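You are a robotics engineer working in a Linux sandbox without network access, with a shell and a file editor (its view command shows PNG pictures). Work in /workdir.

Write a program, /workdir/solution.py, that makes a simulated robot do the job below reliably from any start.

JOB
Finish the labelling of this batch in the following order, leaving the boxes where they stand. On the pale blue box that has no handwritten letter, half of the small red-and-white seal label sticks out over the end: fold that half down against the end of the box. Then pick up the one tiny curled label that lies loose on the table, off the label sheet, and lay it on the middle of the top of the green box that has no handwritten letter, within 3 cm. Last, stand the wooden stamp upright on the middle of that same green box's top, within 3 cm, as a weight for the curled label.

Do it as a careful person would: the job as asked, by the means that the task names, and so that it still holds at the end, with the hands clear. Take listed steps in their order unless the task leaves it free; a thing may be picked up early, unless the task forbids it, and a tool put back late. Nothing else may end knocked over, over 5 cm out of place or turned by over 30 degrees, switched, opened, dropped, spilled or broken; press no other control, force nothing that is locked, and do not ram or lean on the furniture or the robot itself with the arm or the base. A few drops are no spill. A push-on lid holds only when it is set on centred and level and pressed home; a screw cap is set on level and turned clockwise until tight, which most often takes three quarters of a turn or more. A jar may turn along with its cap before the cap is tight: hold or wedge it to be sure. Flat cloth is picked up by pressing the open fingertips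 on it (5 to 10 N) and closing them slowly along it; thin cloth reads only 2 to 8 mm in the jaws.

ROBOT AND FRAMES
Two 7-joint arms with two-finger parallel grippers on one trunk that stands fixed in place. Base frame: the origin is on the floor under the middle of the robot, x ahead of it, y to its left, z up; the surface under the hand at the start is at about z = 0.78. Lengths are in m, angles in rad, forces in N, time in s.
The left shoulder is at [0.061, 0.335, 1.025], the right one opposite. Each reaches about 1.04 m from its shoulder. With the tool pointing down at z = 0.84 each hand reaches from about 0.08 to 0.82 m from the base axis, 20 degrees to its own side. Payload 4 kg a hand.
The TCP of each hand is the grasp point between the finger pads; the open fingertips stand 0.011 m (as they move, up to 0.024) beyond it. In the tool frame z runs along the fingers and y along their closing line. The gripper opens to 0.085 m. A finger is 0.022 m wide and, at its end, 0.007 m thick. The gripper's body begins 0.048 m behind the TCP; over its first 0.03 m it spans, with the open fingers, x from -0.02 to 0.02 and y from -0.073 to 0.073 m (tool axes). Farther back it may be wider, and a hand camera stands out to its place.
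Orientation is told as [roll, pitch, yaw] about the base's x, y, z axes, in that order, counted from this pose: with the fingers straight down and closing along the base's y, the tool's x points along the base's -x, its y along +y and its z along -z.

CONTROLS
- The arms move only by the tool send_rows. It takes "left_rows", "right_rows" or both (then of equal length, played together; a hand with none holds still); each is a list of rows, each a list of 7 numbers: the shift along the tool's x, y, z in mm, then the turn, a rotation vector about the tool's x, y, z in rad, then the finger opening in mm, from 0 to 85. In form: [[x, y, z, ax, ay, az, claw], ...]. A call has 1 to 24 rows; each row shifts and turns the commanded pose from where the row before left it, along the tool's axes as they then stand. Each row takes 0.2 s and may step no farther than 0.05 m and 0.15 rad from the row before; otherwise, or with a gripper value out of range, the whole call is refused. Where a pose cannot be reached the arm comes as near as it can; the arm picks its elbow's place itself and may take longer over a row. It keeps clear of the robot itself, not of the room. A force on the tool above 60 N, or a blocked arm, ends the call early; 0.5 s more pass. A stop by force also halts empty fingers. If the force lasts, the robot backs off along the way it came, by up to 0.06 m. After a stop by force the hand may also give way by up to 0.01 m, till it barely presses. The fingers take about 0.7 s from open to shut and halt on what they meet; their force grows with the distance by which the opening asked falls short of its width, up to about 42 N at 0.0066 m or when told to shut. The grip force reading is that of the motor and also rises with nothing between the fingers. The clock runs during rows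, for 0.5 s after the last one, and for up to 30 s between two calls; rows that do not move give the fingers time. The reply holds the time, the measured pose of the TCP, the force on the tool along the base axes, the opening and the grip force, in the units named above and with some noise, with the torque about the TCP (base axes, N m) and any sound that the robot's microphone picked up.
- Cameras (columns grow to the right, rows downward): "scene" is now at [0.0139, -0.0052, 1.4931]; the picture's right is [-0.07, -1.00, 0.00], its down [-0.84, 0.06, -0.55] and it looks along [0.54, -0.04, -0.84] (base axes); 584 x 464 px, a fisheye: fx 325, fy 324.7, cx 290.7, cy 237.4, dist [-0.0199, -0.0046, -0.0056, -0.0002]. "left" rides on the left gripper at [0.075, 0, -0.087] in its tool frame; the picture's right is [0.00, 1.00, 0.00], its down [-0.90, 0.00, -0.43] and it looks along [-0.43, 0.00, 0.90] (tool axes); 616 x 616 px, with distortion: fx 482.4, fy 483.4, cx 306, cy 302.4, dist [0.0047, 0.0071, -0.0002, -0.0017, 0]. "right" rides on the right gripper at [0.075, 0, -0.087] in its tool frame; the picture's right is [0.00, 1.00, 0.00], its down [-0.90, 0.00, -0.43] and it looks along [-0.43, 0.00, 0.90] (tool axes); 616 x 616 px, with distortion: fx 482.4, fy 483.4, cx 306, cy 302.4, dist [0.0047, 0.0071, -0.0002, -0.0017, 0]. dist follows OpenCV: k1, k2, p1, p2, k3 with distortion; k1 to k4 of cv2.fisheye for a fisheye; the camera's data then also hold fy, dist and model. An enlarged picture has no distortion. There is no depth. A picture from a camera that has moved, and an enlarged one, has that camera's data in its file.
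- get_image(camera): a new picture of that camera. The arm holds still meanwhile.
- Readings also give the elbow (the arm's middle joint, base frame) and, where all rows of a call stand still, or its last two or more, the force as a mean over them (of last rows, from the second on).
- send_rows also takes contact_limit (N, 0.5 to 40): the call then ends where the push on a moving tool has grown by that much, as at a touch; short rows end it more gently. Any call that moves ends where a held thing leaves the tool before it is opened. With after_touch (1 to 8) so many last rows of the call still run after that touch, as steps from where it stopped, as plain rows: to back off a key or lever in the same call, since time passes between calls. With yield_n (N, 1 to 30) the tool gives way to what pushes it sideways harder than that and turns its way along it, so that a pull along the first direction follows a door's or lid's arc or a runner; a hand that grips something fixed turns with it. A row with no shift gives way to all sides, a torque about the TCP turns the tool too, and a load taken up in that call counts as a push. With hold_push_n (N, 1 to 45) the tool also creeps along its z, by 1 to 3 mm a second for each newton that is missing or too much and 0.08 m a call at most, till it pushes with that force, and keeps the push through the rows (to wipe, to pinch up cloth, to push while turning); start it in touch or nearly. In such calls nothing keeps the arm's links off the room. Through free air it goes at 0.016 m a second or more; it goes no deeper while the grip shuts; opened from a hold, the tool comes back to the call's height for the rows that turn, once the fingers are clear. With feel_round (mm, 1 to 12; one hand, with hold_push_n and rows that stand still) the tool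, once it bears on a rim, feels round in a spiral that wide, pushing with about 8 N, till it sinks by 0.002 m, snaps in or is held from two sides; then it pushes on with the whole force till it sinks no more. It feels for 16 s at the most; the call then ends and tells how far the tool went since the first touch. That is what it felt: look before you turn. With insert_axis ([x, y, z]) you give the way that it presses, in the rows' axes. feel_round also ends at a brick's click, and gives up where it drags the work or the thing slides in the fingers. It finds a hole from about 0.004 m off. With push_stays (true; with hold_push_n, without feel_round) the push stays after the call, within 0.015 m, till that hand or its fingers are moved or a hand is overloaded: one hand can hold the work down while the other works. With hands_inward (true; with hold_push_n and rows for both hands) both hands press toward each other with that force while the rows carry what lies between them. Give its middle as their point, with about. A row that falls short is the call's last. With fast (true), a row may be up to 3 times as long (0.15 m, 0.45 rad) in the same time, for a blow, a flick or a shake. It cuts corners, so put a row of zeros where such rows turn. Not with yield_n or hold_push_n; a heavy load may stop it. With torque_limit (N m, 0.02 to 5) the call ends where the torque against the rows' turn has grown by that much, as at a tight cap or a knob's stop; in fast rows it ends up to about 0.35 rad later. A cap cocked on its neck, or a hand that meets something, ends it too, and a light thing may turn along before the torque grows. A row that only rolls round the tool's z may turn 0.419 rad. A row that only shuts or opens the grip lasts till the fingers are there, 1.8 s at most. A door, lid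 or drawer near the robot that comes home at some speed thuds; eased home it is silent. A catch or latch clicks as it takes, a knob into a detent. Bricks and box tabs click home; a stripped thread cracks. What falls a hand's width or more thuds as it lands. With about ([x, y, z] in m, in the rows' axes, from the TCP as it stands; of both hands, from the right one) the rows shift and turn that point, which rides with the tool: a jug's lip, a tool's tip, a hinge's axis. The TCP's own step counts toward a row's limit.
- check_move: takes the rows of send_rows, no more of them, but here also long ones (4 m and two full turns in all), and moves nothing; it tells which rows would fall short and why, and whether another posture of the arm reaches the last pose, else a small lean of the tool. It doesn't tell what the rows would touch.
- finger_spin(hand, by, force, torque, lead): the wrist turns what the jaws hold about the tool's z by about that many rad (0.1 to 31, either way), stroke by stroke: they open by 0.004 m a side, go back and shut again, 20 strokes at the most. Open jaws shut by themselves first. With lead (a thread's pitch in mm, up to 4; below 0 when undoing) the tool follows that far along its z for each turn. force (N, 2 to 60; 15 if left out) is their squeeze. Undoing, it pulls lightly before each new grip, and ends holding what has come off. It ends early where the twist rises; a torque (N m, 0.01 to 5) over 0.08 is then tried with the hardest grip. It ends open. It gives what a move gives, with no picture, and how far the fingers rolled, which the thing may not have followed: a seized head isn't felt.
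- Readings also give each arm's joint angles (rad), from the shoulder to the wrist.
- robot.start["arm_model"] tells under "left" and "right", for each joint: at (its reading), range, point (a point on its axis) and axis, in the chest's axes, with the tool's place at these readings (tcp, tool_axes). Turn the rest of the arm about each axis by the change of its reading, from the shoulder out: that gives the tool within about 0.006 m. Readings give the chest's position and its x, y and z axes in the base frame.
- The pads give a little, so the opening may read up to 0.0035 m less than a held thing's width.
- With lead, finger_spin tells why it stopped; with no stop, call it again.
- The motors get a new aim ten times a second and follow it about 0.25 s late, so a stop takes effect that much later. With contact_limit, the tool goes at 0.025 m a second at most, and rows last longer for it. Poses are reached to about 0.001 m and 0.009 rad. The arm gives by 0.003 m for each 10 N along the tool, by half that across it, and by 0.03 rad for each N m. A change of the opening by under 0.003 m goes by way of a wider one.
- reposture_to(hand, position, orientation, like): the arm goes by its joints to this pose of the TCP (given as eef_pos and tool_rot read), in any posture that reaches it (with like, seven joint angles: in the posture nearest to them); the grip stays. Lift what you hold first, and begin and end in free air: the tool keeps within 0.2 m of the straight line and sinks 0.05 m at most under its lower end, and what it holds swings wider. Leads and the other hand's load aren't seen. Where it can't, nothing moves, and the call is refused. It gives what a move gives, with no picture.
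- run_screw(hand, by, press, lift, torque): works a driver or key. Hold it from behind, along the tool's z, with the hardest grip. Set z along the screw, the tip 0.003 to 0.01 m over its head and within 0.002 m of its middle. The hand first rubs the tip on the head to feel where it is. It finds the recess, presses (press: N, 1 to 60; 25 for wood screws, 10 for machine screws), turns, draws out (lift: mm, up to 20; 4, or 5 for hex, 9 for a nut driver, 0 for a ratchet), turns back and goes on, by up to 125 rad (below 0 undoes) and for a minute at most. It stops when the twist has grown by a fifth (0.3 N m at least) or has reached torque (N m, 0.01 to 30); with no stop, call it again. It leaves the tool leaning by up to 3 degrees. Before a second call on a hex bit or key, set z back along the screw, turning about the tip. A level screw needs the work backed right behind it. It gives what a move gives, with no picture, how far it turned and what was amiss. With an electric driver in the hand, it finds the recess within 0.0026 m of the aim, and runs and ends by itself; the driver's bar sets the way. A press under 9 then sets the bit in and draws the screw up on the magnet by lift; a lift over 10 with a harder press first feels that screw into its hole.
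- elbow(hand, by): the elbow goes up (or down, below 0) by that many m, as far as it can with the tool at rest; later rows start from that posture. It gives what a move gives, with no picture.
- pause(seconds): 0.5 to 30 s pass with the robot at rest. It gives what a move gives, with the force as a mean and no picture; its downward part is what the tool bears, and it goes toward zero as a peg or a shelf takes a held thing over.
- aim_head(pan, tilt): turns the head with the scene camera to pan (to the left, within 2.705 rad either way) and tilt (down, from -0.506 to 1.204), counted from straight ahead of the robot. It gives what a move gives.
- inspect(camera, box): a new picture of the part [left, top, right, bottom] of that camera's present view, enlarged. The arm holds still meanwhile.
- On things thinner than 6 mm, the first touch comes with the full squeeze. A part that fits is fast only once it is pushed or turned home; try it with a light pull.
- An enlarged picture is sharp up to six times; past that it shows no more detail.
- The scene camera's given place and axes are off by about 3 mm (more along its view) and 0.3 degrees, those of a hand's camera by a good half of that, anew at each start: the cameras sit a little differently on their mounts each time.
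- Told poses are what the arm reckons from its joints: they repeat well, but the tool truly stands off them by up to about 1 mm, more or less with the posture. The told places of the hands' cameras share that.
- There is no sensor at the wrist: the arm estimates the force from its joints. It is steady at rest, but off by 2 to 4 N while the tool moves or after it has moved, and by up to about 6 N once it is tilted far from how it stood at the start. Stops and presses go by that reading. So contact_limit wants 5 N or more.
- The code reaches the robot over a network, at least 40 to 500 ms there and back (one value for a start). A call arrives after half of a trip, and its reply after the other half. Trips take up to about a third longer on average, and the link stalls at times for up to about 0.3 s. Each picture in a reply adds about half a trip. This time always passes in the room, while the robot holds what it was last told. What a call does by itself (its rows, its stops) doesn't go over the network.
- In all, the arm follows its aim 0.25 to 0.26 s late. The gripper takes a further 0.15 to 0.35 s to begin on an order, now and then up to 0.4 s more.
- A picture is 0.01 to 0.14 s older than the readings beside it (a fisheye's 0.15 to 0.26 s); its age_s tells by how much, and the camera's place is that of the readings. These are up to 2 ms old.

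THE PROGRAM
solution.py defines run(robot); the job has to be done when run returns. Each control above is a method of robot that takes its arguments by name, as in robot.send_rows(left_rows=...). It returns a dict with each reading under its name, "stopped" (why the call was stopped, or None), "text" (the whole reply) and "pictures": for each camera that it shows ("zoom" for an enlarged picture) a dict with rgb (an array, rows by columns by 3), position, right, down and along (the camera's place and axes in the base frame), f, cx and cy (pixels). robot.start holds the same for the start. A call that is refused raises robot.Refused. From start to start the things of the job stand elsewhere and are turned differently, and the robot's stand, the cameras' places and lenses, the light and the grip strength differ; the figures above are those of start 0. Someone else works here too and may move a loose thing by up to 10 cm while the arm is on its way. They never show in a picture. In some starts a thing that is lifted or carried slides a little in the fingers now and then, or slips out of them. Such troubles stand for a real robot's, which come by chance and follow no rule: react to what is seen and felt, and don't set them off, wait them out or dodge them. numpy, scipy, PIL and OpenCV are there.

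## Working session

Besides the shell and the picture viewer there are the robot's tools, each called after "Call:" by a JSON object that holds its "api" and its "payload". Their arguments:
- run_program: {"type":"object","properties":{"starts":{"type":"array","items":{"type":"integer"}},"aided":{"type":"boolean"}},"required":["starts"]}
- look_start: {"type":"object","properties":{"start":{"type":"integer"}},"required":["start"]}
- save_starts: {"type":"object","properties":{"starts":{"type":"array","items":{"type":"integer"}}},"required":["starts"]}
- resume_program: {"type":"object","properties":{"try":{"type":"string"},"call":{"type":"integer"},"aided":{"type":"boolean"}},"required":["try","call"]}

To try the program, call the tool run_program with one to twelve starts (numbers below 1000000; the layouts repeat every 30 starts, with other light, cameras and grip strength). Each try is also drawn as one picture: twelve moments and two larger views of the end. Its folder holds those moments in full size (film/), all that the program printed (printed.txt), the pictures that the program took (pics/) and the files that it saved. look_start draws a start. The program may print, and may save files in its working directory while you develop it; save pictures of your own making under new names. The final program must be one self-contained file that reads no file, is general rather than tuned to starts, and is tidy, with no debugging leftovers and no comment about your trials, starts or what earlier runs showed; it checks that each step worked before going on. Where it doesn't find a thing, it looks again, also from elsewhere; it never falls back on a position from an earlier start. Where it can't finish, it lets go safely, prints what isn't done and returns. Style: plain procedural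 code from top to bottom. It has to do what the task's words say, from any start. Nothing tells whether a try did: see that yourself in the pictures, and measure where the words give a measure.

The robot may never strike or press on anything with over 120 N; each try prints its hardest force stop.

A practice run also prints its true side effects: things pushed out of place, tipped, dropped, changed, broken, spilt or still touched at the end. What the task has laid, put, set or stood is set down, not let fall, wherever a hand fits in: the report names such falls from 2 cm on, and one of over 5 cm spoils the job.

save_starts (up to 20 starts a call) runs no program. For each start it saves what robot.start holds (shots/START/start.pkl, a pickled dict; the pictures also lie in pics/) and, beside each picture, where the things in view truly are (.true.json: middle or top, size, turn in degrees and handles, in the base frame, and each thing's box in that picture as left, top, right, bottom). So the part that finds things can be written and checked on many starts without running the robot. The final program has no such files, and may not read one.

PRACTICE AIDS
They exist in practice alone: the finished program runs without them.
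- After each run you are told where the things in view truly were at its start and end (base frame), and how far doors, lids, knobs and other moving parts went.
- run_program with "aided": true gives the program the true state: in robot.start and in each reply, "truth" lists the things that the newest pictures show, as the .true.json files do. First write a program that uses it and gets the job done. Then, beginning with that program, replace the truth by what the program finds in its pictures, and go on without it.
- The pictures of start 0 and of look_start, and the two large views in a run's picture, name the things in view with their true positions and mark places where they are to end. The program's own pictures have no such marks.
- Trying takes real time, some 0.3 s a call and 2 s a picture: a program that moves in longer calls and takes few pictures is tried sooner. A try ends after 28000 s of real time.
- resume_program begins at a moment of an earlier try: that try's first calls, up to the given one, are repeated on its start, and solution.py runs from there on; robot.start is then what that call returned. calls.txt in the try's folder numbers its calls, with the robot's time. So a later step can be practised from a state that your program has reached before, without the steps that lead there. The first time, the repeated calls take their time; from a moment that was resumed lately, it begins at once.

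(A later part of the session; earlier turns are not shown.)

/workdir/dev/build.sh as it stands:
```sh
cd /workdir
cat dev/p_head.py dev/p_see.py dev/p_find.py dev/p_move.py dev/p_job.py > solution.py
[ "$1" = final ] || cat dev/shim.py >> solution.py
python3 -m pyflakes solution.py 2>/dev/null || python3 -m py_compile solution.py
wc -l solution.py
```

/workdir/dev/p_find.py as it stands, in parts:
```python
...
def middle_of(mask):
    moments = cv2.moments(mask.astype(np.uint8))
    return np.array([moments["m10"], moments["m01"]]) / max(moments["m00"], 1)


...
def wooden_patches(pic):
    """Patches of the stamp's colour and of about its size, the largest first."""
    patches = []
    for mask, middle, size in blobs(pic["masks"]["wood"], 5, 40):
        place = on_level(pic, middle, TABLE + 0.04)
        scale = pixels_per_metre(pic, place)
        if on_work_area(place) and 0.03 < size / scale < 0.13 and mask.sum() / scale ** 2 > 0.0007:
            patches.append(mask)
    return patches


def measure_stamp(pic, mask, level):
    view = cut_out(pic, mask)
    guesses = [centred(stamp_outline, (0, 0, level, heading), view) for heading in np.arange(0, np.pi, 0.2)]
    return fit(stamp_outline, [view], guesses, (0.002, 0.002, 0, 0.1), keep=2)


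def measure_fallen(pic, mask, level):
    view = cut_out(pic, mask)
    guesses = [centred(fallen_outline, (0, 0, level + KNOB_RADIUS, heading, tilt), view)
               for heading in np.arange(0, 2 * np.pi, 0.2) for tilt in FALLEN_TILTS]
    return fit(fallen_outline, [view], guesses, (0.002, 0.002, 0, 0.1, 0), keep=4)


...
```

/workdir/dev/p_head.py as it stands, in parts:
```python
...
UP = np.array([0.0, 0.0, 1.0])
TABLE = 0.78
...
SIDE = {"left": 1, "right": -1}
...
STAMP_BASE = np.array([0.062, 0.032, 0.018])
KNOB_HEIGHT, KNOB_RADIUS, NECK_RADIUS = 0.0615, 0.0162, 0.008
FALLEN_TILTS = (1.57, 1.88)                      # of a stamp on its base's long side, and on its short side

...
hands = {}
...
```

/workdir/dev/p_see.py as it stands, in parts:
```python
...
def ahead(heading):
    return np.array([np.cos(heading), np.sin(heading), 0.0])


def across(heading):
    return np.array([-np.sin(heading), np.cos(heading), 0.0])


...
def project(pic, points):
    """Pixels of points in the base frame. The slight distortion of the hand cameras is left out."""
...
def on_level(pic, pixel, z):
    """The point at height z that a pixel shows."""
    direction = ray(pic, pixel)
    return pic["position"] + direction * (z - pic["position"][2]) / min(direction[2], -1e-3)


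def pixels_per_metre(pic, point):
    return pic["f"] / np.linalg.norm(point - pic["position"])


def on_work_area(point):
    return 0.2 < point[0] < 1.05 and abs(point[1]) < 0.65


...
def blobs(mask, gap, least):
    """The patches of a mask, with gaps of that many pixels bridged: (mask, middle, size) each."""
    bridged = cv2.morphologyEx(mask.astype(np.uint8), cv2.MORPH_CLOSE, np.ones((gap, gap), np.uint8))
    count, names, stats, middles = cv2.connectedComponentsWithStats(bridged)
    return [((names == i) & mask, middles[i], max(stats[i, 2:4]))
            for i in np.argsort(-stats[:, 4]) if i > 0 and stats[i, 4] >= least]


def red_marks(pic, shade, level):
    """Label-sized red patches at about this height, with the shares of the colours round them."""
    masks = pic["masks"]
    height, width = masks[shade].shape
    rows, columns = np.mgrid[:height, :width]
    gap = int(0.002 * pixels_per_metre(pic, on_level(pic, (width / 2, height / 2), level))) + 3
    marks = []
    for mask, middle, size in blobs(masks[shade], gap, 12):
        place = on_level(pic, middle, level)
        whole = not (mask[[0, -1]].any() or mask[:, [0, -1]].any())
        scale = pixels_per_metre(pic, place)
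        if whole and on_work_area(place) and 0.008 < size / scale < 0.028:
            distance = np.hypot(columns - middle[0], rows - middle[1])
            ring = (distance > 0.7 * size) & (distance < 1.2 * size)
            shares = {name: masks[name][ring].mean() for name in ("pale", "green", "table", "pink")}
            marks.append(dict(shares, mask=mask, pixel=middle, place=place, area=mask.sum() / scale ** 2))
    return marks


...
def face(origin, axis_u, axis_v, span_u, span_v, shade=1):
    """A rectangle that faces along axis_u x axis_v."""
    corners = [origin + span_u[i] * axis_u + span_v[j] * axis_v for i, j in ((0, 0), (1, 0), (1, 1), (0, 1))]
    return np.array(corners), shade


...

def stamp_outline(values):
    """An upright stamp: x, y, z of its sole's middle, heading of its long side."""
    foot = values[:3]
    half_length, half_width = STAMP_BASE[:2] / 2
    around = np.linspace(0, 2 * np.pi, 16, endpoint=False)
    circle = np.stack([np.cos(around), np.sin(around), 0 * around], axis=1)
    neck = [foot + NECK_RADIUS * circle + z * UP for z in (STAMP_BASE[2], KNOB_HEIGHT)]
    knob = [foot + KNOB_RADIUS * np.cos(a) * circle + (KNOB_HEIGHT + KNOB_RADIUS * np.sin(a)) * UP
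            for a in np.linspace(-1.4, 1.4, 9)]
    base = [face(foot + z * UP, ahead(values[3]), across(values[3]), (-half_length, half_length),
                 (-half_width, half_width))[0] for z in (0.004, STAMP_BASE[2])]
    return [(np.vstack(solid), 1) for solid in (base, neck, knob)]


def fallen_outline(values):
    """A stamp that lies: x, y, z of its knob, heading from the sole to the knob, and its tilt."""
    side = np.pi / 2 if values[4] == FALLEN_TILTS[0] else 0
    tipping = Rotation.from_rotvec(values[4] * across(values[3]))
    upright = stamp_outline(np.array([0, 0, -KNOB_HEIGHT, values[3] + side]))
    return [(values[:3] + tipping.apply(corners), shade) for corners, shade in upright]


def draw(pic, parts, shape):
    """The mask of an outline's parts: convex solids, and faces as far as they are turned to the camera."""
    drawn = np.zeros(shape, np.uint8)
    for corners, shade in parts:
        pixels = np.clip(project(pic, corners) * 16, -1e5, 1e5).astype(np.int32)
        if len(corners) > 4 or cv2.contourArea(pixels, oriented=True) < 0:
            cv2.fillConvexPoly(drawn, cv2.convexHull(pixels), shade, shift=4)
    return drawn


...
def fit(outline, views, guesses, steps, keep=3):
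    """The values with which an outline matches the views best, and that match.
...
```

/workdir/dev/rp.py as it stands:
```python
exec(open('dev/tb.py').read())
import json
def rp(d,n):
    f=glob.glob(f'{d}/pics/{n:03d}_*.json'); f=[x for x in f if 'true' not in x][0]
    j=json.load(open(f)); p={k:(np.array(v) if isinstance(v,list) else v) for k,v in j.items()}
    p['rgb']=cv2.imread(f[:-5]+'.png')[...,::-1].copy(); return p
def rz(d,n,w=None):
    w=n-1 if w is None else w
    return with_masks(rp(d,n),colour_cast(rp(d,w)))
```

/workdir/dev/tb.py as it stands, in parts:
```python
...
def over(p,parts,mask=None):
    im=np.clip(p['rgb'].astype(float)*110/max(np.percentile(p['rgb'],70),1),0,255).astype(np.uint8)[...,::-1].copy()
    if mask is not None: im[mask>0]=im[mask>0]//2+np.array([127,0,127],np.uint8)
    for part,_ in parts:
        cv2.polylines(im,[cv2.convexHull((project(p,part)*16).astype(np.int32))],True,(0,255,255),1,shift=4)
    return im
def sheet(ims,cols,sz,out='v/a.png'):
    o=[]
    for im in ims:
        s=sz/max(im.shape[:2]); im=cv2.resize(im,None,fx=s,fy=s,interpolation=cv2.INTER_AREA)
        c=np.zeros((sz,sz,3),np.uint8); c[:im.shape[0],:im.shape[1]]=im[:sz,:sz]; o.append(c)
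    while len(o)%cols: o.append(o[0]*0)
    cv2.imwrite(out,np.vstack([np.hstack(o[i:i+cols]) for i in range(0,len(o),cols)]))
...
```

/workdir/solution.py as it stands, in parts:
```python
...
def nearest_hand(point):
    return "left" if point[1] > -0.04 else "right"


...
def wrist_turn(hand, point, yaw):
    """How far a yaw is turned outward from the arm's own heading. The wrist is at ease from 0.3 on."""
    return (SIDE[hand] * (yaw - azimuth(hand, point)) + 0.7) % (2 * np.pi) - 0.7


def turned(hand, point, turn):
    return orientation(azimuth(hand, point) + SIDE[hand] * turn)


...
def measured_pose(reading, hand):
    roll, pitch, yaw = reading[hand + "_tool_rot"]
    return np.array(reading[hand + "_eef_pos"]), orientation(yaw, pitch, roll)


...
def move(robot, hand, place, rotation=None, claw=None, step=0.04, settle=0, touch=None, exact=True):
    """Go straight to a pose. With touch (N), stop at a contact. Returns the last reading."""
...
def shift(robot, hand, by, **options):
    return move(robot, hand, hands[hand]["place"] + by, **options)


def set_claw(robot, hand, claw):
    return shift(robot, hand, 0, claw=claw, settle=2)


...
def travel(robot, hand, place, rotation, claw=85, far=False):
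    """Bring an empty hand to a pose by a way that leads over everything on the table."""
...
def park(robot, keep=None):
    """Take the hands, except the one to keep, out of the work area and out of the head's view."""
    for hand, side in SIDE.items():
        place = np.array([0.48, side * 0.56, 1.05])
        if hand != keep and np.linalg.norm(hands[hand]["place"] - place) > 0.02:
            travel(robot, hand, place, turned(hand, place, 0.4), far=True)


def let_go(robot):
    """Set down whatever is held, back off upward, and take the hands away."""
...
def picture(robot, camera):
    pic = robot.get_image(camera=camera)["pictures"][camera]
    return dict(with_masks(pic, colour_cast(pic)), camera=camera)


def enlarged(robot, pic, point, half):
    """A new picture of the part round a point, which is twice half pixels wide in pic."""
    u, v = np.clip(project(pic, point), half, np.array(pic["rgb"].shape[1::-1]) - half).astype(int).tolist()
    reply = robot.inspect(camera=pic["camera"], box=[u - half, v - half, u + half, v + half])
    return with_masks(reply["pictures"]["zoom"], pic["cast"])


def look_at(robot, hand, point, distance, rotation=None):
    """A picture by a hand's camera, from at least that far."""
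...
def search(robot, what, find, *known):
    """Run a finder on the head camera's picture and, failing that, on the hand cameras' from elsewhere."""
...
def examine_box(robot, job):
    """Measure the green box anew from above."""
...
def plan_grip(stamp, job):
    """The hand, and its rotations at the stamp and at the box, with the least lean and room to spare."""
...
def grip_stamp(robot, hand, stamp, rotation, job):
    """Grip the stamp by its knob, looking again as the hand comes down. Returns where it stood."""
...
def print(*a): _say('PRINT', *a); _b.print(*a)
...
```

View /workdir/v/a.png

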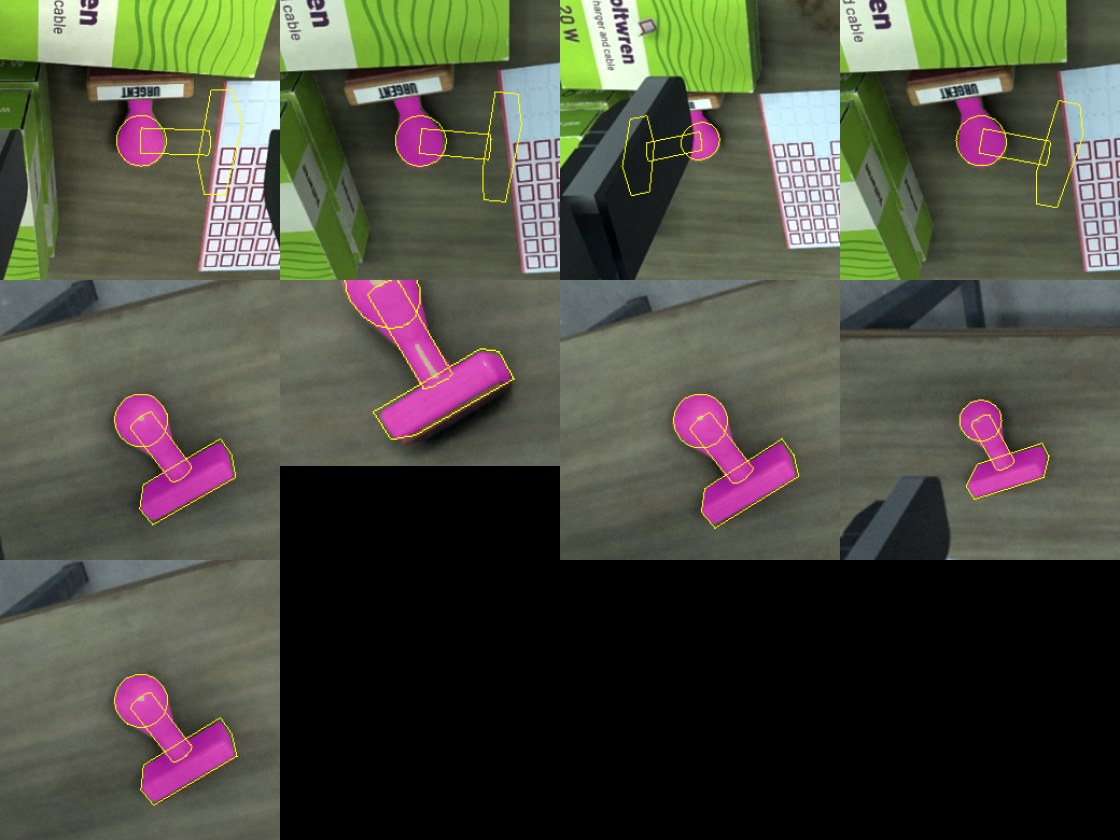

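```bash
cd /workdir && python3 - <<'EOF'
def sub(path, old, new):
    s = open(path).read()
    assert s.count(old) == 1, (path, old[:60], s.count(old))
    open(path, 'w').write(s.replace(old, new))
S='dev/p_see.py'; F='dev/p_find.py'; H='dev/p_head.py'
s=open(S).read()
a=s.index('def stamp_outline'); b=s.index('def draw(')
s=s[:a]+'''def stamp_outline(values):
    """An upright stamp: x, y, z of its sole's middle, heading of its long side."""
    foot, along, side = values[:3], ahead(values[3]), across(values[3])
    half_length, half_width = STAMP_BASE[:2] / 2
    around = np.linspace(0, 2 * np.pi, 16, endpoint=False)
    circle = np.stack([np.cos(around), np.sin(around), 0 * around], axis=1)
    neck = [foot + NECK_RADIUS * circle + z * UP for z in (STAMP_BASE[2], KNOB_HEIGHT)]
    knob = [foot + KNOB_RADIUS * np.cos(a) * circle + (KNOB_HEIGHT + KNOB_RADIUS * np.sin(a)) * UP
            for a in np.linspace(-1.4, 1.4, 9)]
    base = [face(foot + z * UP, along, side, (-half_length, half_length), (-half_width, half_width))[0]
            for z in (0.004, STAMP_BASE[2])]
    plate = face(foot - half_width * side, along, UP, (-0.026, 0.026), (0.006, 0.016), shade=0)
    return [(np.vstack(solid), 1) for solid in (base, neck, knob)] + [plate]


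def fallen_outline(values):
    """A stamp that lies: x, y, z of its knob, heading from the sole to the knob, which side is down (0 to 3)."""
    tipping = Rotation.from_rotvec(FALLEN_TILTS[int(values[4])] * across(values[3]))
    upright = stamp_outline(np.array([0, 0, -KNOB_HEIGHT, values[3] + values[4] * np.pi / 2]))
    return [(values[:3] + tipping.apply(corners), shade) for corners, shade in upright]


'''+s[b:]
open(S,'w').write(s)
sub(H,"FALLEN_TILTS = (1.57, 1.88)                      # of a stamp on its base's long side, and on its short side","FALLEN_TILTS = (1.88, 1.57, 1.88, 1.57)          # of a stamp that lies on each side of its base")
sub(F,'''heading, tilt), view)
               for heading in np.arange(0, 2 * np.pi, 0.2) for tilt in FALLEN_TILTS]''','''heading, side), view)
               for heading in np.arange(0, 2 * np.pi, 0.2) for side in range(4)]''')
sub(F,"for heading in np.arange(0, np.pi, 0.2)]\n    return fit(stamp_outline, [view], guesses, (0.002, 0.002, 0, 0.1), keep=2)","for heading in np.arange(0, 2 * np.pi, 0.2)]\n    return fit(stamp_outline, [view], guesses, (0.002, 0.002, 0, 0.1))")
sub(F,'''    for mask, middle, size in blobs(pic["masks"]["wood"], 5, 40):''','''    for mask, middle, size in blobs(pic["masks"]["wood"], int(0.014 * usual_scale(pic, TABLE)), 40):''')
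sub(S,'''def on_work_area(point):''','''def usual_scale(pic, z):
    """The pixels per metre in the middle of a picture, for things at height z."""
    return pixels_per_metre(pic, on_level(pic, np.array(pic["rgb"].shape[1::-1]) / 2, z))


def on_work_area(point):''')
sub(S,'''    height, width = masks[shade].shape
    rows, columns = np.mgrid[:height, :width]
    gap = int(0.002 * pixels_per_metre(pic, on_level(pic, (width / 2, height / 2), level))) + 3
    marks = []
    for mask, middle, size in blobs(masks[shade], gap, 12):''','''    rows, columns = np.indices(masks[shade].shape)
    marks = []
    for mask, middle, size in blobs(masks[shade], int(0.002 * usual_scale(pic, level)) + 3, 12):''')
sub(F,"int(0.014 * usual_scale(pic, TABLE)), 40)","int(0.013 * usual_scale(pic, TABLE)) + 1, 40)")
EOF
python3 - <<'EOF'
exec(open('dev/rp.py').read())
ims=[]
for d,ns in (('runs/022_start20405',(111,119,121,90,94,96,99)),('runs/021_start5',(90,107,110))):
    for n in ns:
        p=rz(d,n,n)
        for m in wooden_patches(p)[:1]:
            t=time.time(); v,q=measure_fallen(p,m,.78); v2,q2=measure_stamp(p,m,.78); print(d,n,v,round(q,2),'upright',v2,round(q2,2),round(time.time()-t,1))
            im=over(p,fallen_outline(v) if q>q2 else stamp_outline(v2),m); u,w=project(p,v[:3]).astype(int); ims.append(im[max(w-150,0):w+130,max(u-140,0):u+140])
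sheet(ims[:8],4,250)
EOF
cat > dev/tip.py <<'EOF'

def tip_over(robot, job, heading, yaw=0.0):
    stamp = search(robot, "the upright stamp", find_stamp, job)
    hand, at_stamp, at_box = plan_grip(stamp, job)
    park(robot, keep=hand)
    stamp = grip_stamp(robot, hand, stamp, at_stamp, job)
    shift(robot, hand, 0.012 * UP)
    r = Rotation.from_rotvec(yaw * UP).as_matrix() @ hands[hand]['rotation']
    move(robot, hand, hands[hand]['place'], r)
    r = Rotation.from_rotvec(0.7 * across(heading)).as_matrix() @ r
    move(robot, hand, hands[hand]['place'] - 0.002 * UP, r, exact=False)
    set_claw(robot, hand, 70); hands[hand]['holding'] = False
    let_go(robot)
EOF
cat > dev/t_hang.py <<'EOF'

def _run(robot):
    for hand in SIDE:
        place, rotation = measured_pose(robot.start, hand)
        hands[hand] = {"place": place, "rotation": rotation, "claw": 85, "holding": False}
    robot.aim_head(pan=0.0, tilt=0.85)
    job = {"piles": []}
    examine_box(robot, job)
    tip_over(robot, job, np.pi)
    wide = picture(robot, 'scene')
    point = on_level(wide, middle_of(wooden_patches(wide)[0]), TABLE + .02); hand = nearest_hand(point)
    pic = look_at(robot, hand, point, 0.3)
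    v, q = measure_fallen(pic, wooden_patches(pic)[0], TABLE); print(v, q)
    r = turned(hand, v, (wrist_turn(hand, v, v[3]) - 0.1) % np.pi + 0.1)
    travel(robot, hand, v[:3] + .08 * UP, r, claw=60)
    move(robot, hand, v[:3] + .011 * UP, step=.005, touch=6, settle=1)
    for claw in (0, 40, 31.5, 40, 30.5, 40, 29.5):
        g = set_claw(robot, hand, claw); print(claw, g[hand + '_grip_width'], g[hand + '_grip_force'])
        if 0 < claw < 35:
            try:
                g = shift(robot, hand, .06 * UP, step=.005, settle=3); print('lifted', g[hand + '_grip_width'], g[hand + '_grip_force'])
                enlarged(robot, picture(robot, 'scene'), v[:3] + .04 * UP, 50)
                shift(robot, hand, -.06 * UP, step=.005, touch=5, settle=1)
            except Trouble as t: print(t); return
EOF
sh dev/build.sh && cat dev/tip.py dev/t_hang.py >> solution.py
```

```text
runs/022_start20405 111 [0.858 0.019 0.796 0.311 2.   ] 0.54 upright [0.83  0.004 0.78  3.32 ] 0.54 0.3
runs/022_start20405 119 [ 0.851 -0.006  0.796  5.997  0.   ] 0.57 upright [0.823 0.007 0.78  6.168] 0.55 0.3
runs/022_start20405 121 [0.854 0.002 0.796 5.981 2.   ] 0.53 upright [0.825 0.008 0.78  2.931] 0.5 0.3
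runs/022_start20405 90 [ 0.548 -0.326  0.796  6.224  1.   ] 0.77 upright [ 0.499 -0.322  0.78   4.764] 0.94 0.3
runs/022_start20405 94 [ 0.548 -0.326  0.796  6.229  1.   ] 0.82 upright [ 0.499 -0.322  0.78   4.755] 0.93 0.3
runs/022_start20405 96 [ 0.547 -0.327  0.796 -0.07   1.   ] 0.83 upright [ 0.499 -0.322  0.78   4.793] 0.92 0.3
runs/022_start20405 99 [ 0.548 -0.327  0.796  6.212  1.   ] 0.82 upright [ 0.498 -0.321  0.78   4.811] 0.88 0.3
runs/021_start5 90 [ 0.464 -0.316  0.796  3.482  1.   ] 0.94 upright [ 0.487 -0.303  0.78   3.684] 0.78 0.3
runs/021_start5 107 [ 0.462 -0.316  0.796  3.452  1.   ] 0.91 upright [ 0.482 -0.301  0.78   3.453] 0.66 0.3
runs/021_start5 110 [ 0.464 -0.316  0.796  3.489  1.   ] 0.94 upright [ 0.488 -0.302  0.78   3.706] 0.77 0.3
1064 solution.py
```

Call:
{"api": "run_program", "payload": {"starts": [5]}}

```text
start 5: the program ran to its end; ended at 103 s after 62 calls; force stops 0; side effects: none; picture: runs/030_start5/film.png
truly, at the start (base frame, m): seal end of the loosely sealed speaker box middle [0.807, -0.321, 0.907], turned to 22.0 degrees (shut 0.0, open 90.0); curled stray label middle [0.738, 0.078, 0.78], turned 115.0 degrees; face of the half-sealed charger box top [0.716, -0.02, 0.816], turned 2.0 degrees; rubber stamp middle [0.501, -0.324, 0.819], turned -90.0 degrees; half-sealed charger box middle [0.716, -0.02, 0.798], turned 2.0 degrees; curled stray label end middle [0.744, 0.081, 0.784], turned to -64.0 degrees (shut 0.0, open 90.0); flap of the half-sealed charger box middle [0.719, -0.094, 0.797], turned to 0.0 degrees (shut 0.0, open 70.0); seal label middle [0.721, -0.096, 0.785], turned 2.0 degrees; seal label middle [0.798, -0.108, 0.82], turned -83.0 degrees; flap of the sealed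 charger box marked c middle [0.802, -0.122, 0.832], turned to 0.0 degrees (shut 0.0, open 70.0); seal end of the sealed charger box marked b middle [0.801, -0.119, 0.816], turned to 90.3 degrees (shut 0.0, open 90.0); seal label middle [0.796, -0.119, 0.811], turned 97.0 degrees; label sheet middle [0.806, 0.125, 0.78], turned -83.0 degrees; flap of the sealed charger box marked b middle [0.798, -0.119, 0.799], turned to 0.0 degrees (shut 0.0, open 70.0); seal label middle [0.807, -0.232, 0.899], turned 94.0 degrees; seal end of the sealed speaker box marked f middle [0.811, -0.232, 0.903], turned to 90.0 degrees (shut 0.0, open 90.0)
truly, at the end (base frame, m): curled stray label middle [0.738, 0.078, 0.78], turned 115.0 degrees; face of the half-sealed charger box top [0.716, -0.02, 0.816], turned 2.0 degrees; rubber stamp middle [0.518, -0.328, 0.819], turned -111.0 degrees; flap of the sealed speaker box marked e middle [0.808, -0.316, 0.812], turned to 0.0 degrees (shut 0.0, open 70.0); seal label middle [0.807, -0.229, 0.837], turned 97.0 degrees; flap of the sealed speaker box marked d middle [0.809, -0.23, 0.812], turned to 0.0 degrees (shut 0.0, open 70.0); flap of the loosely sealed speaker box middle [0.807, -0.322, 0.874], turned to -0.0 degrees (shut 0.0, open 70.0); flap of the sealed speaker box marked f middle [0.808, -0.231, 0.874], turned to -0.0 degrees (shut 0.0, open 70.0); seal label middle [0.796, -0.119, 0.811], turned 97.0 degrees; flap of the sealed charger box marked b middle [0.798, -0.119, 0.799], turned to 0.0 degrees (shut 0.0, open 70.0); flap of the sealed charger box marked c middle [0.802, -0.122, 0.832], turned to 0.0 degrees (shut 0.0, open 70.0); seal end of the sealed charger box marked b middle [0.801, -0.119, 0.816], turned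 to 90.3 degrees (shut 0.0, open 90.0); seal label middle [0.798, -0.108, 0.82], turned -83.0 degrees; half-sealed charger box middle [0.716, -0.02, 0.798], turned 2.0 degrees; sealed speaker box marked e middle [0.873, -0.31, 0.811], turned -84.0 degrees; loosely sealed speaker box middle [0.872, -0.316, 0.872], turned -85.0 degrees
truly, parts that move: seal end of the loosely sealed speaker box turns from 0 (shut) to 90 (open) degrees: 22 at the start, 22 to 22 on the way, 22 at the end; curled stray label end turns from 0 (shut) to 90 (open) degrees: -64 at the start, -64 to -64 on the way, -64 at the end; flap of the half-sealed charger box turns from 0 (shut) to 70 (open) degrees: 0 at the start, 0 to 0 on the way, 0 at the end; flap of the sealed charger box marked c turns from 0 (shut) to 70 (open) degrees: 0 at the start, 0 to 0 on the way, 0 at the end; seal end of the sealed charger box marked b turns from 0 (shut) to 90 (open) degrees: 90.3 at the start, 90.3 to 90.3 on the way, 90.3 at the end; flap of the sealed charger box marked b turns from 0 (shut) to 70 (open) degrees: 0 at the start, 0 to 0 on the way, 0 at the end; seal end of the sealed speaker box marked f turns from 0 (shut) to 90 (open) degrees: 90 at the start, 90 to 90 on the way, 90 at the end; flap of the loosely sealed speaker box turns from 0 (shut) to 70 (open) degrees: -0 at the start, -0 to -0 on the way, -0 at the end
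[ 0.5319 -0.2893  0.7962  1.2879  0.    ] 0.7319620761690503
0 0.03 28.3
40 0.04 0.1
31.5 0.0319 0.0
lifted 0.0319 0.0
40 0.04 0.0
30.5 0.0308 0.1
lifted 0.0311 0.1
40 0.04 0.0
29.5 0.03 0.1
lifted 0.03 0.1
```

View /workdir/v/a.png

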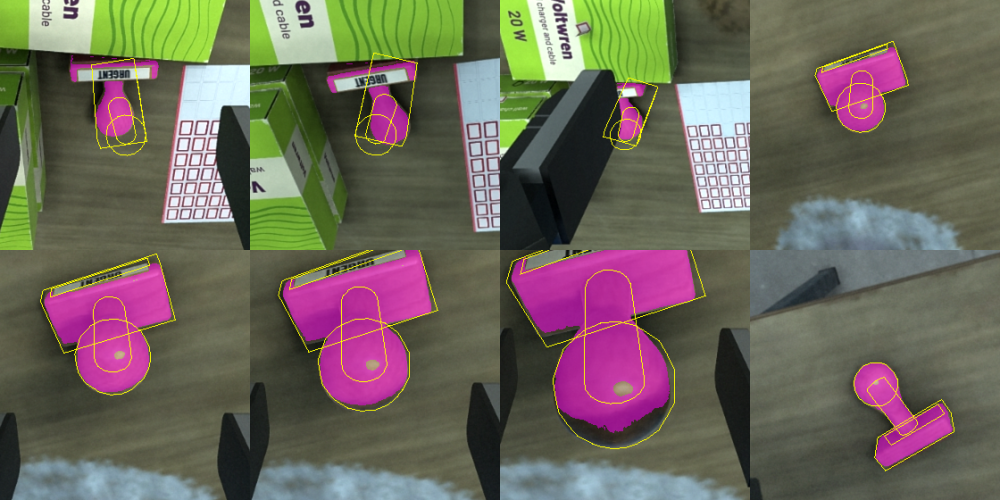

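```bash
cd /workdir && ls dev && wc -l dev/p_*.py && cat dev/build.sh && cat dev/p_head.py dev/p_see.py
```

```text
bak1
bak2
build.sh
data.py
drop.py
e1.py
e2.py
e3.py
e4.py
e5.py
flick.py
last.sh
lib0.py
lib1.py
mont.py
p_find.py
p_head.py
p_job.py
p_move.py
p_see.py
rp.py
sdrop.py
shim.py
summ.py
t1.py
t2.py
t3.py
t4.py
t5.py
t6.py
t7.py
t8.py
t9.py
t_hang.py
t_lab.py
t_lab2.py
t_pin.py
t_pp.py
t_sweep.py
tb.py
tip.py
wipe.py
  111 dev/p_find.py
   55 dev/p_head.py
  379 dev/p_job.py
  241 dev/p_move.py
  243 dev/p_see.py
 1029 total
cd /workdir
cat dev/p_head.py dev/p_see.py dev/p_find.py dev/p_move.py dev/p_job.py > solution.py
[ "$1" = final ] || cat dev/shim.py >> solution.py
python3 -m pyflakes solution.py 2>/dev/null || python3 -m py_compile solution.py
wc -l solution.py
"""Fold the loose seal, lay the curled label on the unmarked green box, and weight it with the stamp.

Things are found by colour and measured by fitting their outlines to the pictures. Heights that
matter are felt by touch. Each step is checked in a new picture and repeated if it did not work.
Lengths are in m and angles in rad, but finger openings ("claw") are in mm.
"""
import cv2
import numpy as np
from scipy.optimize import minimize
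from scipy.spatial.transform import Rotation

UP = np.array([0.0, 0.0, 1.0])
TABLE = 0.78
TABLE_TINTS = np.array([0.0, -0.21])

# The robot.
SIDE = {"left": 1, "right": -1}
SHOULDER = {"left": np.array([0.061, 0.335, 1.025]), "right": np.array([0.061, -0.335, 1.025])}
POINTING_DOWN = np.diag([-1.0, 1.0, -1.0])
CAMERA_PLACE = np.array([0.075, 0.0, -0.087])    # in the tool frame
CAMERA_ALONG = np.array([-0.43, 0.0, 0.903])
WRIST = 0.31                                     # from the TCP back to the wrist
REACH = 0.71                                     # shoulder to wrist, with the elbow still bent
TIPS = np.array([0.0, 0.0, 0.024])               # the nearly shut fingertips, in the tool frame
EMPTY_GRIP = 0.00015                             # shut fingers with paper between them read more
FINGER_WIDTH, FINGER_THICKNESS = 0.022, 0.007
CLEAR_HEIGHT = 0.94                              # the hand passes over everything on the table
SWING_HEIGHT = 1.03                              # the same, for moves by the joints

# The things.
GREEN_BOX = np.array([0.151, 0.117, 0.0355])
GREEN_BAND = (0.006, 0.0485)                     # the cream band, along the box from its middle
BLUE_BOX = np.array([0.133, 0.083, 0.0615])
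BLUE_TOPS = TABLE + BLUE_BOX[2] * np.array([1, 2])
LEAST_INK = 25e-6                                # the least area of a handwritten letter
LABEL_HALF, LABEL_WIDTH = 0.009, 0.012
FOLDED = 0.25                                    # the greatest slope of a seal that lies down
FRAME_OUTER, FRAME_INNER = (0.0083, 0.00545), (0.0066, 0.0038)    # red frame: length, half width
STAMP_BASE = np.array([0.062, 0.032, 0.018])
KNOB_HEIGHT, KNOB_RADIUS, NECK_RADIUS = 0.0615, 0.0162, 0.008
FALLEN_TILTS = (1.88, 1.57, 1.88, 1.57)          # of a stamp that lies on each side of its base

# The job.
NEAR_MIDDLE = 0.016                              # what is accepted, of the 3 cm that are allowed
PINCH_CLAW = 28
ATTEMPTS = 8

# For each hand: the commanded place, rotation and claw, and whether it holds a thing.
hands = {}


class Trouble(Exception):
    """A step did not go as planned."""


# ---------------------------------------------------------------- geometry of pictures

def ahead(heading):
    return np.array([np.cos(heading), np.sin(heading), 0.0])


def across(heading):
    return np.array([-np.sin(heading), np.cos(heading), 0.0])


def fisheye_radius(angle, k):
    return angle * (1 + k[0] * angle ** 2 + k[1] * angle ** 4 + k[2] * angle ** 6 + k[3] * angle ** 8)


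def project(pic, points):
    """Pixels of points in the base frame. The slight distortion of the hand cameras is left out."""
    offset = np.asarray(points) - pic["position"]
    x, y, z = offset @ pic["right"], offset @ pic["down"], offset @ pic["along"]
    if pic.get("model") == "fisheye":
        radius = np.maximum(np.hypot(x, y), 1e-9)
        scale = fisheye_radius(np.arctan2(radius, z), pic["dist"]) / radius
    else:
        scale = 1 / np.maximum(z, 0.01)
    return np.stack([pic["cx"] + pic["f"] * x * scale, pic["cy"] + pic.get("fy", pic["f"]) * y * scale], -1)


def ray(pic, pixel):
    x, y, z = (pixel[0] - pic["cx"]) / pic["f"], (pixel[1] - pic["cy"]) / pic.get("fy", pic["f"]), 1.0
    if pic.get("model") == "fisheye":
        angles = np.linspace(0, 1.3, 200)
        radius = max(np.hypot(x, y), 1e-6)
        z = radius / np.tan(np.interp(radius, fisheye_radius(angles, pic["dist"]), angles))
    direction = x * pic["right"] + y * pic["down"] + z * pic["along"]
    return direction / np.linalg.norm(direction)


def on_level(pic, pixel, z):
    """The point at height z that a pixel shows."""
    direction = ray(pic, pixel)
    return pic["position"] + direction * (z - pic["position"][2]) / min(direction[2], -1e-3)


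def pixels_per_metre(pic, point):
    return pic["f"] / np.linalg.norm(point - pic["position"])


def usual_scale(pic, z):
    """The pixels per metre in the middle of a picture, for things at height z."""
    return pixels_per_metre(pic, on_level(pic, np.array(pic["rgb"].shape[1::-1]) / 2, z))


def on_work_area(point):
    return 0.2 < point[0] < 1.05 and abs(point[1]) < 0.65


def flatten(pic, origin, axis_u, axis_v, span_u, span_v):
    """A flat face of a thing, seen squarely at 2 px a mm, with each pixel's place on the face."""
    u, v = np.meshgrid(np.arange(*span_u, 0.0005), np.arange(*span_v, 0.0005))
    pixels = project(pic, origin + u[..., None] * axis_u + v[..., None] * axis_v).astype(np.float32)
    return cv2.remap(pic["rgb"], pixels, None, cv2.INTER_LINEAR, borderMode=cv2.BORDER_REPLICATE), u, v


# ---------------------------------------------------------------- colours

def tints(pic):
    """Red and blue against green, as log ratios, which are blind to light and shade."""
    rgb = cv2.GaussianBlur(pic["rgb"].astype(np.float32), (0, 0), 0.8) + 4
    return np.log(rgb[..., 0] / rgb[..., 1]), np.log(rgb[..., 2] / rgb[..., 1]), rgb.max(axis=2) > 18


def colour_cast(pic):
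    """How far the table's tints in this picture are off their usual values."""
    red, blue, lit = tints(pic)
    spots = [(x, y, TABLE) for x in np.arange(0.35, 0.9, 0.01) for y in np.arange(-0.5, 0.5, 0.01)]
    u, v = project(pic, spots).T.astype(int)
    inside = (u >= 0) & (u < lit.shape[1]) & (v >= 0) & (v < lit.shape[0])
    u, v = u[inside], v[inside]
    off = np.stack([red[v, u], blue[v, u]], axis=1) - TABLE_TINTS
    off = off[lit[v, u] & (np.abs(off) < 0.15).all(axis=1)]
    return np.median(off, axis=0) if len(off) > 30 else np.zeros(2)


def with_masks(pic, cast):
    """The picture with a mask for each colour that matters."""
    red, blue, lit = tints(pic)
    red, blue = red - cast[0], blue - cast[1]
    return dict(pic, cast=cast, masks={
        "red": lit & (red > 0.3) & (blue > -0.12) & (red - blue > 0.15),
        "pink": lit & (red > 0.05) & (red + blue > 0.07) & (red - blue > -0.05),
        "green": lit & (red < -0.1) & (blue < -0.6),
        "pale": lit & (red < -0.06) & (red > -0.5) & (blue > -0.06) & (blue < 0.35),
        "wood": lit & (red > 0.12) & (blue < -0.22) & (red - blue > 0.42),
        "table": (np.abs(red) < 0.15) & (blue < -0.08) & (blue > -0.45),
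    })


def blobs(mask, gap, least):
    """The patches of a mask, with gaps of that many pixels bridged: (mask, middle, size) each."""
    bridged = cv2.morphologyEx(mask.astype(np.uint8), cv2.MORPH_CLOSE, np.ones((gap, gap), np.uint8))
    count, names, stats, middles = cv2.connectedComponentsWithStats(bridged)
    return [((names == i) & mask, middles[i], max(stats[i, 2:4]))
            for i in np.argsort(-stats[:, 4]) if i > 0 and stats[i, 4] >= least]


def red_marks(pic, shade, level):
    """Label-sized red patches at about this height, with the shares of the colours round them."""
    masks = pic["masks"]
    rows, columns = np.indices(masks[shade].shape)
    marks = []
    for mask, middle, size in blobs(masks[shade], int(0.002 * usual_scale(pic, level)) + 3, 12):
        place = on_level(pic, middle, level)
        whole = not (mask[[0, -1]].any() or mask[:, [0, -1]].any())
        scale = pixels_per_metre(pic, place)
        if whole and on_work_area(place) and 0.008 < size / scale < 0.028:
            distance = np.hypot(columns - middle[0], rows - middle[1])
            ring = (distance > 0.7 * size) & (distance < 1.2 * size)
            shares = {name: masks[name][ring].mean() for name in ("pale", "green", "table", "pink")}
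            marks.append(dict(shares, mask=mask, pixel=middle, place=place, area=mask.sum() / scale ** 2))
    return marks


def ink_area(flat, channel, darker_than, where):
    """The area of strokes that are much darker than the card round them, on a flattened face."""
    shade = cv2.GaussianBlur(flat[..., channel].astype(np.float32), (0, 0), 1.0)
    card = cv2.morphologyEx(shade, cv2.MORPH_CLOSE, np.ones((21, 21), np.uint8))
    return np.count_nonzero((shade < darker_than * card) & where) * 0.0005 ** 2


# ---------------------------------------------------------------- outlines and their fit
# An outline is a list of convex parts: (corners, 1 if it has the thing's colour or 0 if it is blank).

def face(origin, axis_u, axis_v, span_u, span_v, shade=1):
    """A rectangle that faces along axis_u x axis_v."""
    corners = [origin + span_u[i] * axis_u + span_v[j] * axis_v for i, j in ((0, 0), (1, 0), (1, 1), (0, 1))]
    return np.array(corners), shade


def label_halves(heading, slopes):
    """The axes of a label's halves, which leave the fold at these slopes."""
    return [(np.cos(slope) * ahead(heading) + np.sin(slope) * UP, side * across(heading))
            for slope, side in zip(slopes, (-1, 1))]


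def red_frame(fold, halves):
    (length, width), (inner_length, inner_width) = FRAME_OUTER, FRAME_INNER
    strips = [((0, length), (inner_width, width)), ((0, length), (-width, -inner_width)),
              ((inner_length, length), (-width, width))]
    return [face(fold, *axes, *strip) for axes in halves for strip in strips]


def seal_outline(values):
    """A seal with one half on a box's end: x, y, z of the fold, heading into the box, free half's slope."""
    return red_frame(values[:3], label_halves(values[3], (-np.pi / 2, values[4])))


def curled_outline(values):
    """A label with one half lying flat: x, y, z of the fold, heading to the raised half, its slope."""
    halves = label_halves(values[3], (np.pi, values[4]))
    way, side = halves[1]
    back = face(values[:3], way, -side, (0, LABEL_HALF), (-LABEL_WIDTH / 2, LABEL_WIDTH / 2), shade=0)
    return red_frame(values[:3], halves) + [back]


def green_outline(values):
    """The green faces of a pile of boxes on the table: x, y, z of its top's middle, heading."""
    top, along, side = values[:3], ahead(values[3]), across(values[3])
    half_length, half_width = GREEN_BOX[:2] / 2
    width, height = (-half_width, half_width), (TABLE - top[2], 0)
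    faces = [face(top + half_length * along, side, UP, width, height),
             face(top - half_length * along, UP, side, height, width)]
    for span in ((-half_length, GREEN_BAND[0]), (GREEN_BAND[1], half_length)):
        faces += [face(top, along, side, span, width), face(top - half_width * side, along, UP, span, height),
                  face(top + half_width * side, UP, along, height, span)]
    return faces


def stamp_outline(values):
    """An upright stamp: x, y, z of its sole's middle, heading of its long side."""
    foot, along, side = values[:3], ahead(values[3]), across(values[3])
    half_length, half_width = STAMP_BASE[:2] / 2
    around = np.linspace(0, 2 * np.pi, 16, endpoint=False)
    circle = np.stack([np.cos(around), np.sin(around), 0 * around], axis=1)
    neck = [foot + NECK_RADIUS * circle + z * UP for z in (STAMP_BASE[2], KNOB_HEIGHT)]
    knob = [foot + KNOB_RADIUS * np.cos(a) * circle + (KNOB_HEIGHT + KNOB_RADIUS * np.sin(a)) * UP
            for a in np.linspace(-1.4, 1.4, 9)]
    base = [face(foot + z * UP, along, side, (-half_length, half_length), (-half_width, half_width))[0]
            for z in (0.004, STAMP_BASE[2])]
    plate = face(foot - half_width * side, along, UP, (-0.026, 0.026), (0.006, 0.016), shade=0)
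    return [(np.vstack(solid), 1) for solid in (base, neck, knob)] + [plate]


def fallen_outline(values):
    """A stamp that lies: x, y, z of its knob, heading from the sole to the knob, which side is down (0 to 3)."""
    tipping = Rotation.from_rotvec(FALLEN_TILTS[int(values[4])] * across(values[3]))
    upright = stamp_outline(np.array([0, 0, -KNOB_HEIGHT, values[3] + values[4] * np.pi / 2]))
    return [(values[:3] + tipping.apply(corners), shade) for corners, shade in upright]


def draw(pic, parts, shape):
    """The mask of an outline's parts: convex solids, and faces as far as they are turned to the camera."""
    drawn = np.zeros(shape, np.uint8)
    for corners, shade in parts:
        pixels = np.clip(project(pic, corners) * 16, -1e5, 1e5).astype(np.int32)
        if len(corners) > 4 or cv2.contourArea(pixels, oriented=True) < 0:
            cv2.fillConvexPoly(drawn, cv2.convexHull(pixels), shade, shift=4)
    return drawn


def cut_out(pic, mask, margin=25):
    """A view for fitting: the part of a picture round a mask, and that part of the mask."""
    left, top, width, height = cv2.boundingRect(mask.astype(np.uint8))
    left, top, right, bottom = max(left - margin, 0), max(top - margin, 0), left + width + margin, top + height + margin
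    return dict(pic, cx=pic["cx"] - left, cy=pic["cy"] - top), mask[top:bottom, left:right].astype(np.uint8)


def match(parts, views):
    """How well an outline covers the masks of all views, from 0 to 1."""
    scores = []
    for pic, mask in views:
        drawn = draw(pic, parts, mask.shape)
        scores.append(2 * cv2.countNonZero(drawn & mask) / (cv2.countNonZero(drawn) + cv2.countNonZero(mask) + 1))
    return np.mean(scores)


def fit(outline, views, guesses, steps, keep=3):
    """The values with which an outline matches the views best, and that match.

    The best few guesses are refined. Each row of steps is a way in which the values may change.
    """
    steps = np.array(steps, float)
    if steps.ndim == 1:
        steps = np.diag(steps)[steps != 0]
    corners = np.vstack([np.zeros(len(steps)), np.eye(len(steps))])
    results = []
    for values in sorted(np.array(guesses, float), key=lambda guess: -match(outline(guess), views))[:keep]:
        for size in (1.0, -0.5, 0.25):
            result = minimize(lambda u: -match(outline(values + u @ steps), views), corners[0], method="Nelder-Mead",
                              options={"initial_simplex": size * corners, "xatol": 0.03, "fatol": 1e-3, "maxfev": 250})
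            values = values + result.x @ steps
        results.append((values, -result.fun))
    return max(results, key=lambda item: item[1])
```

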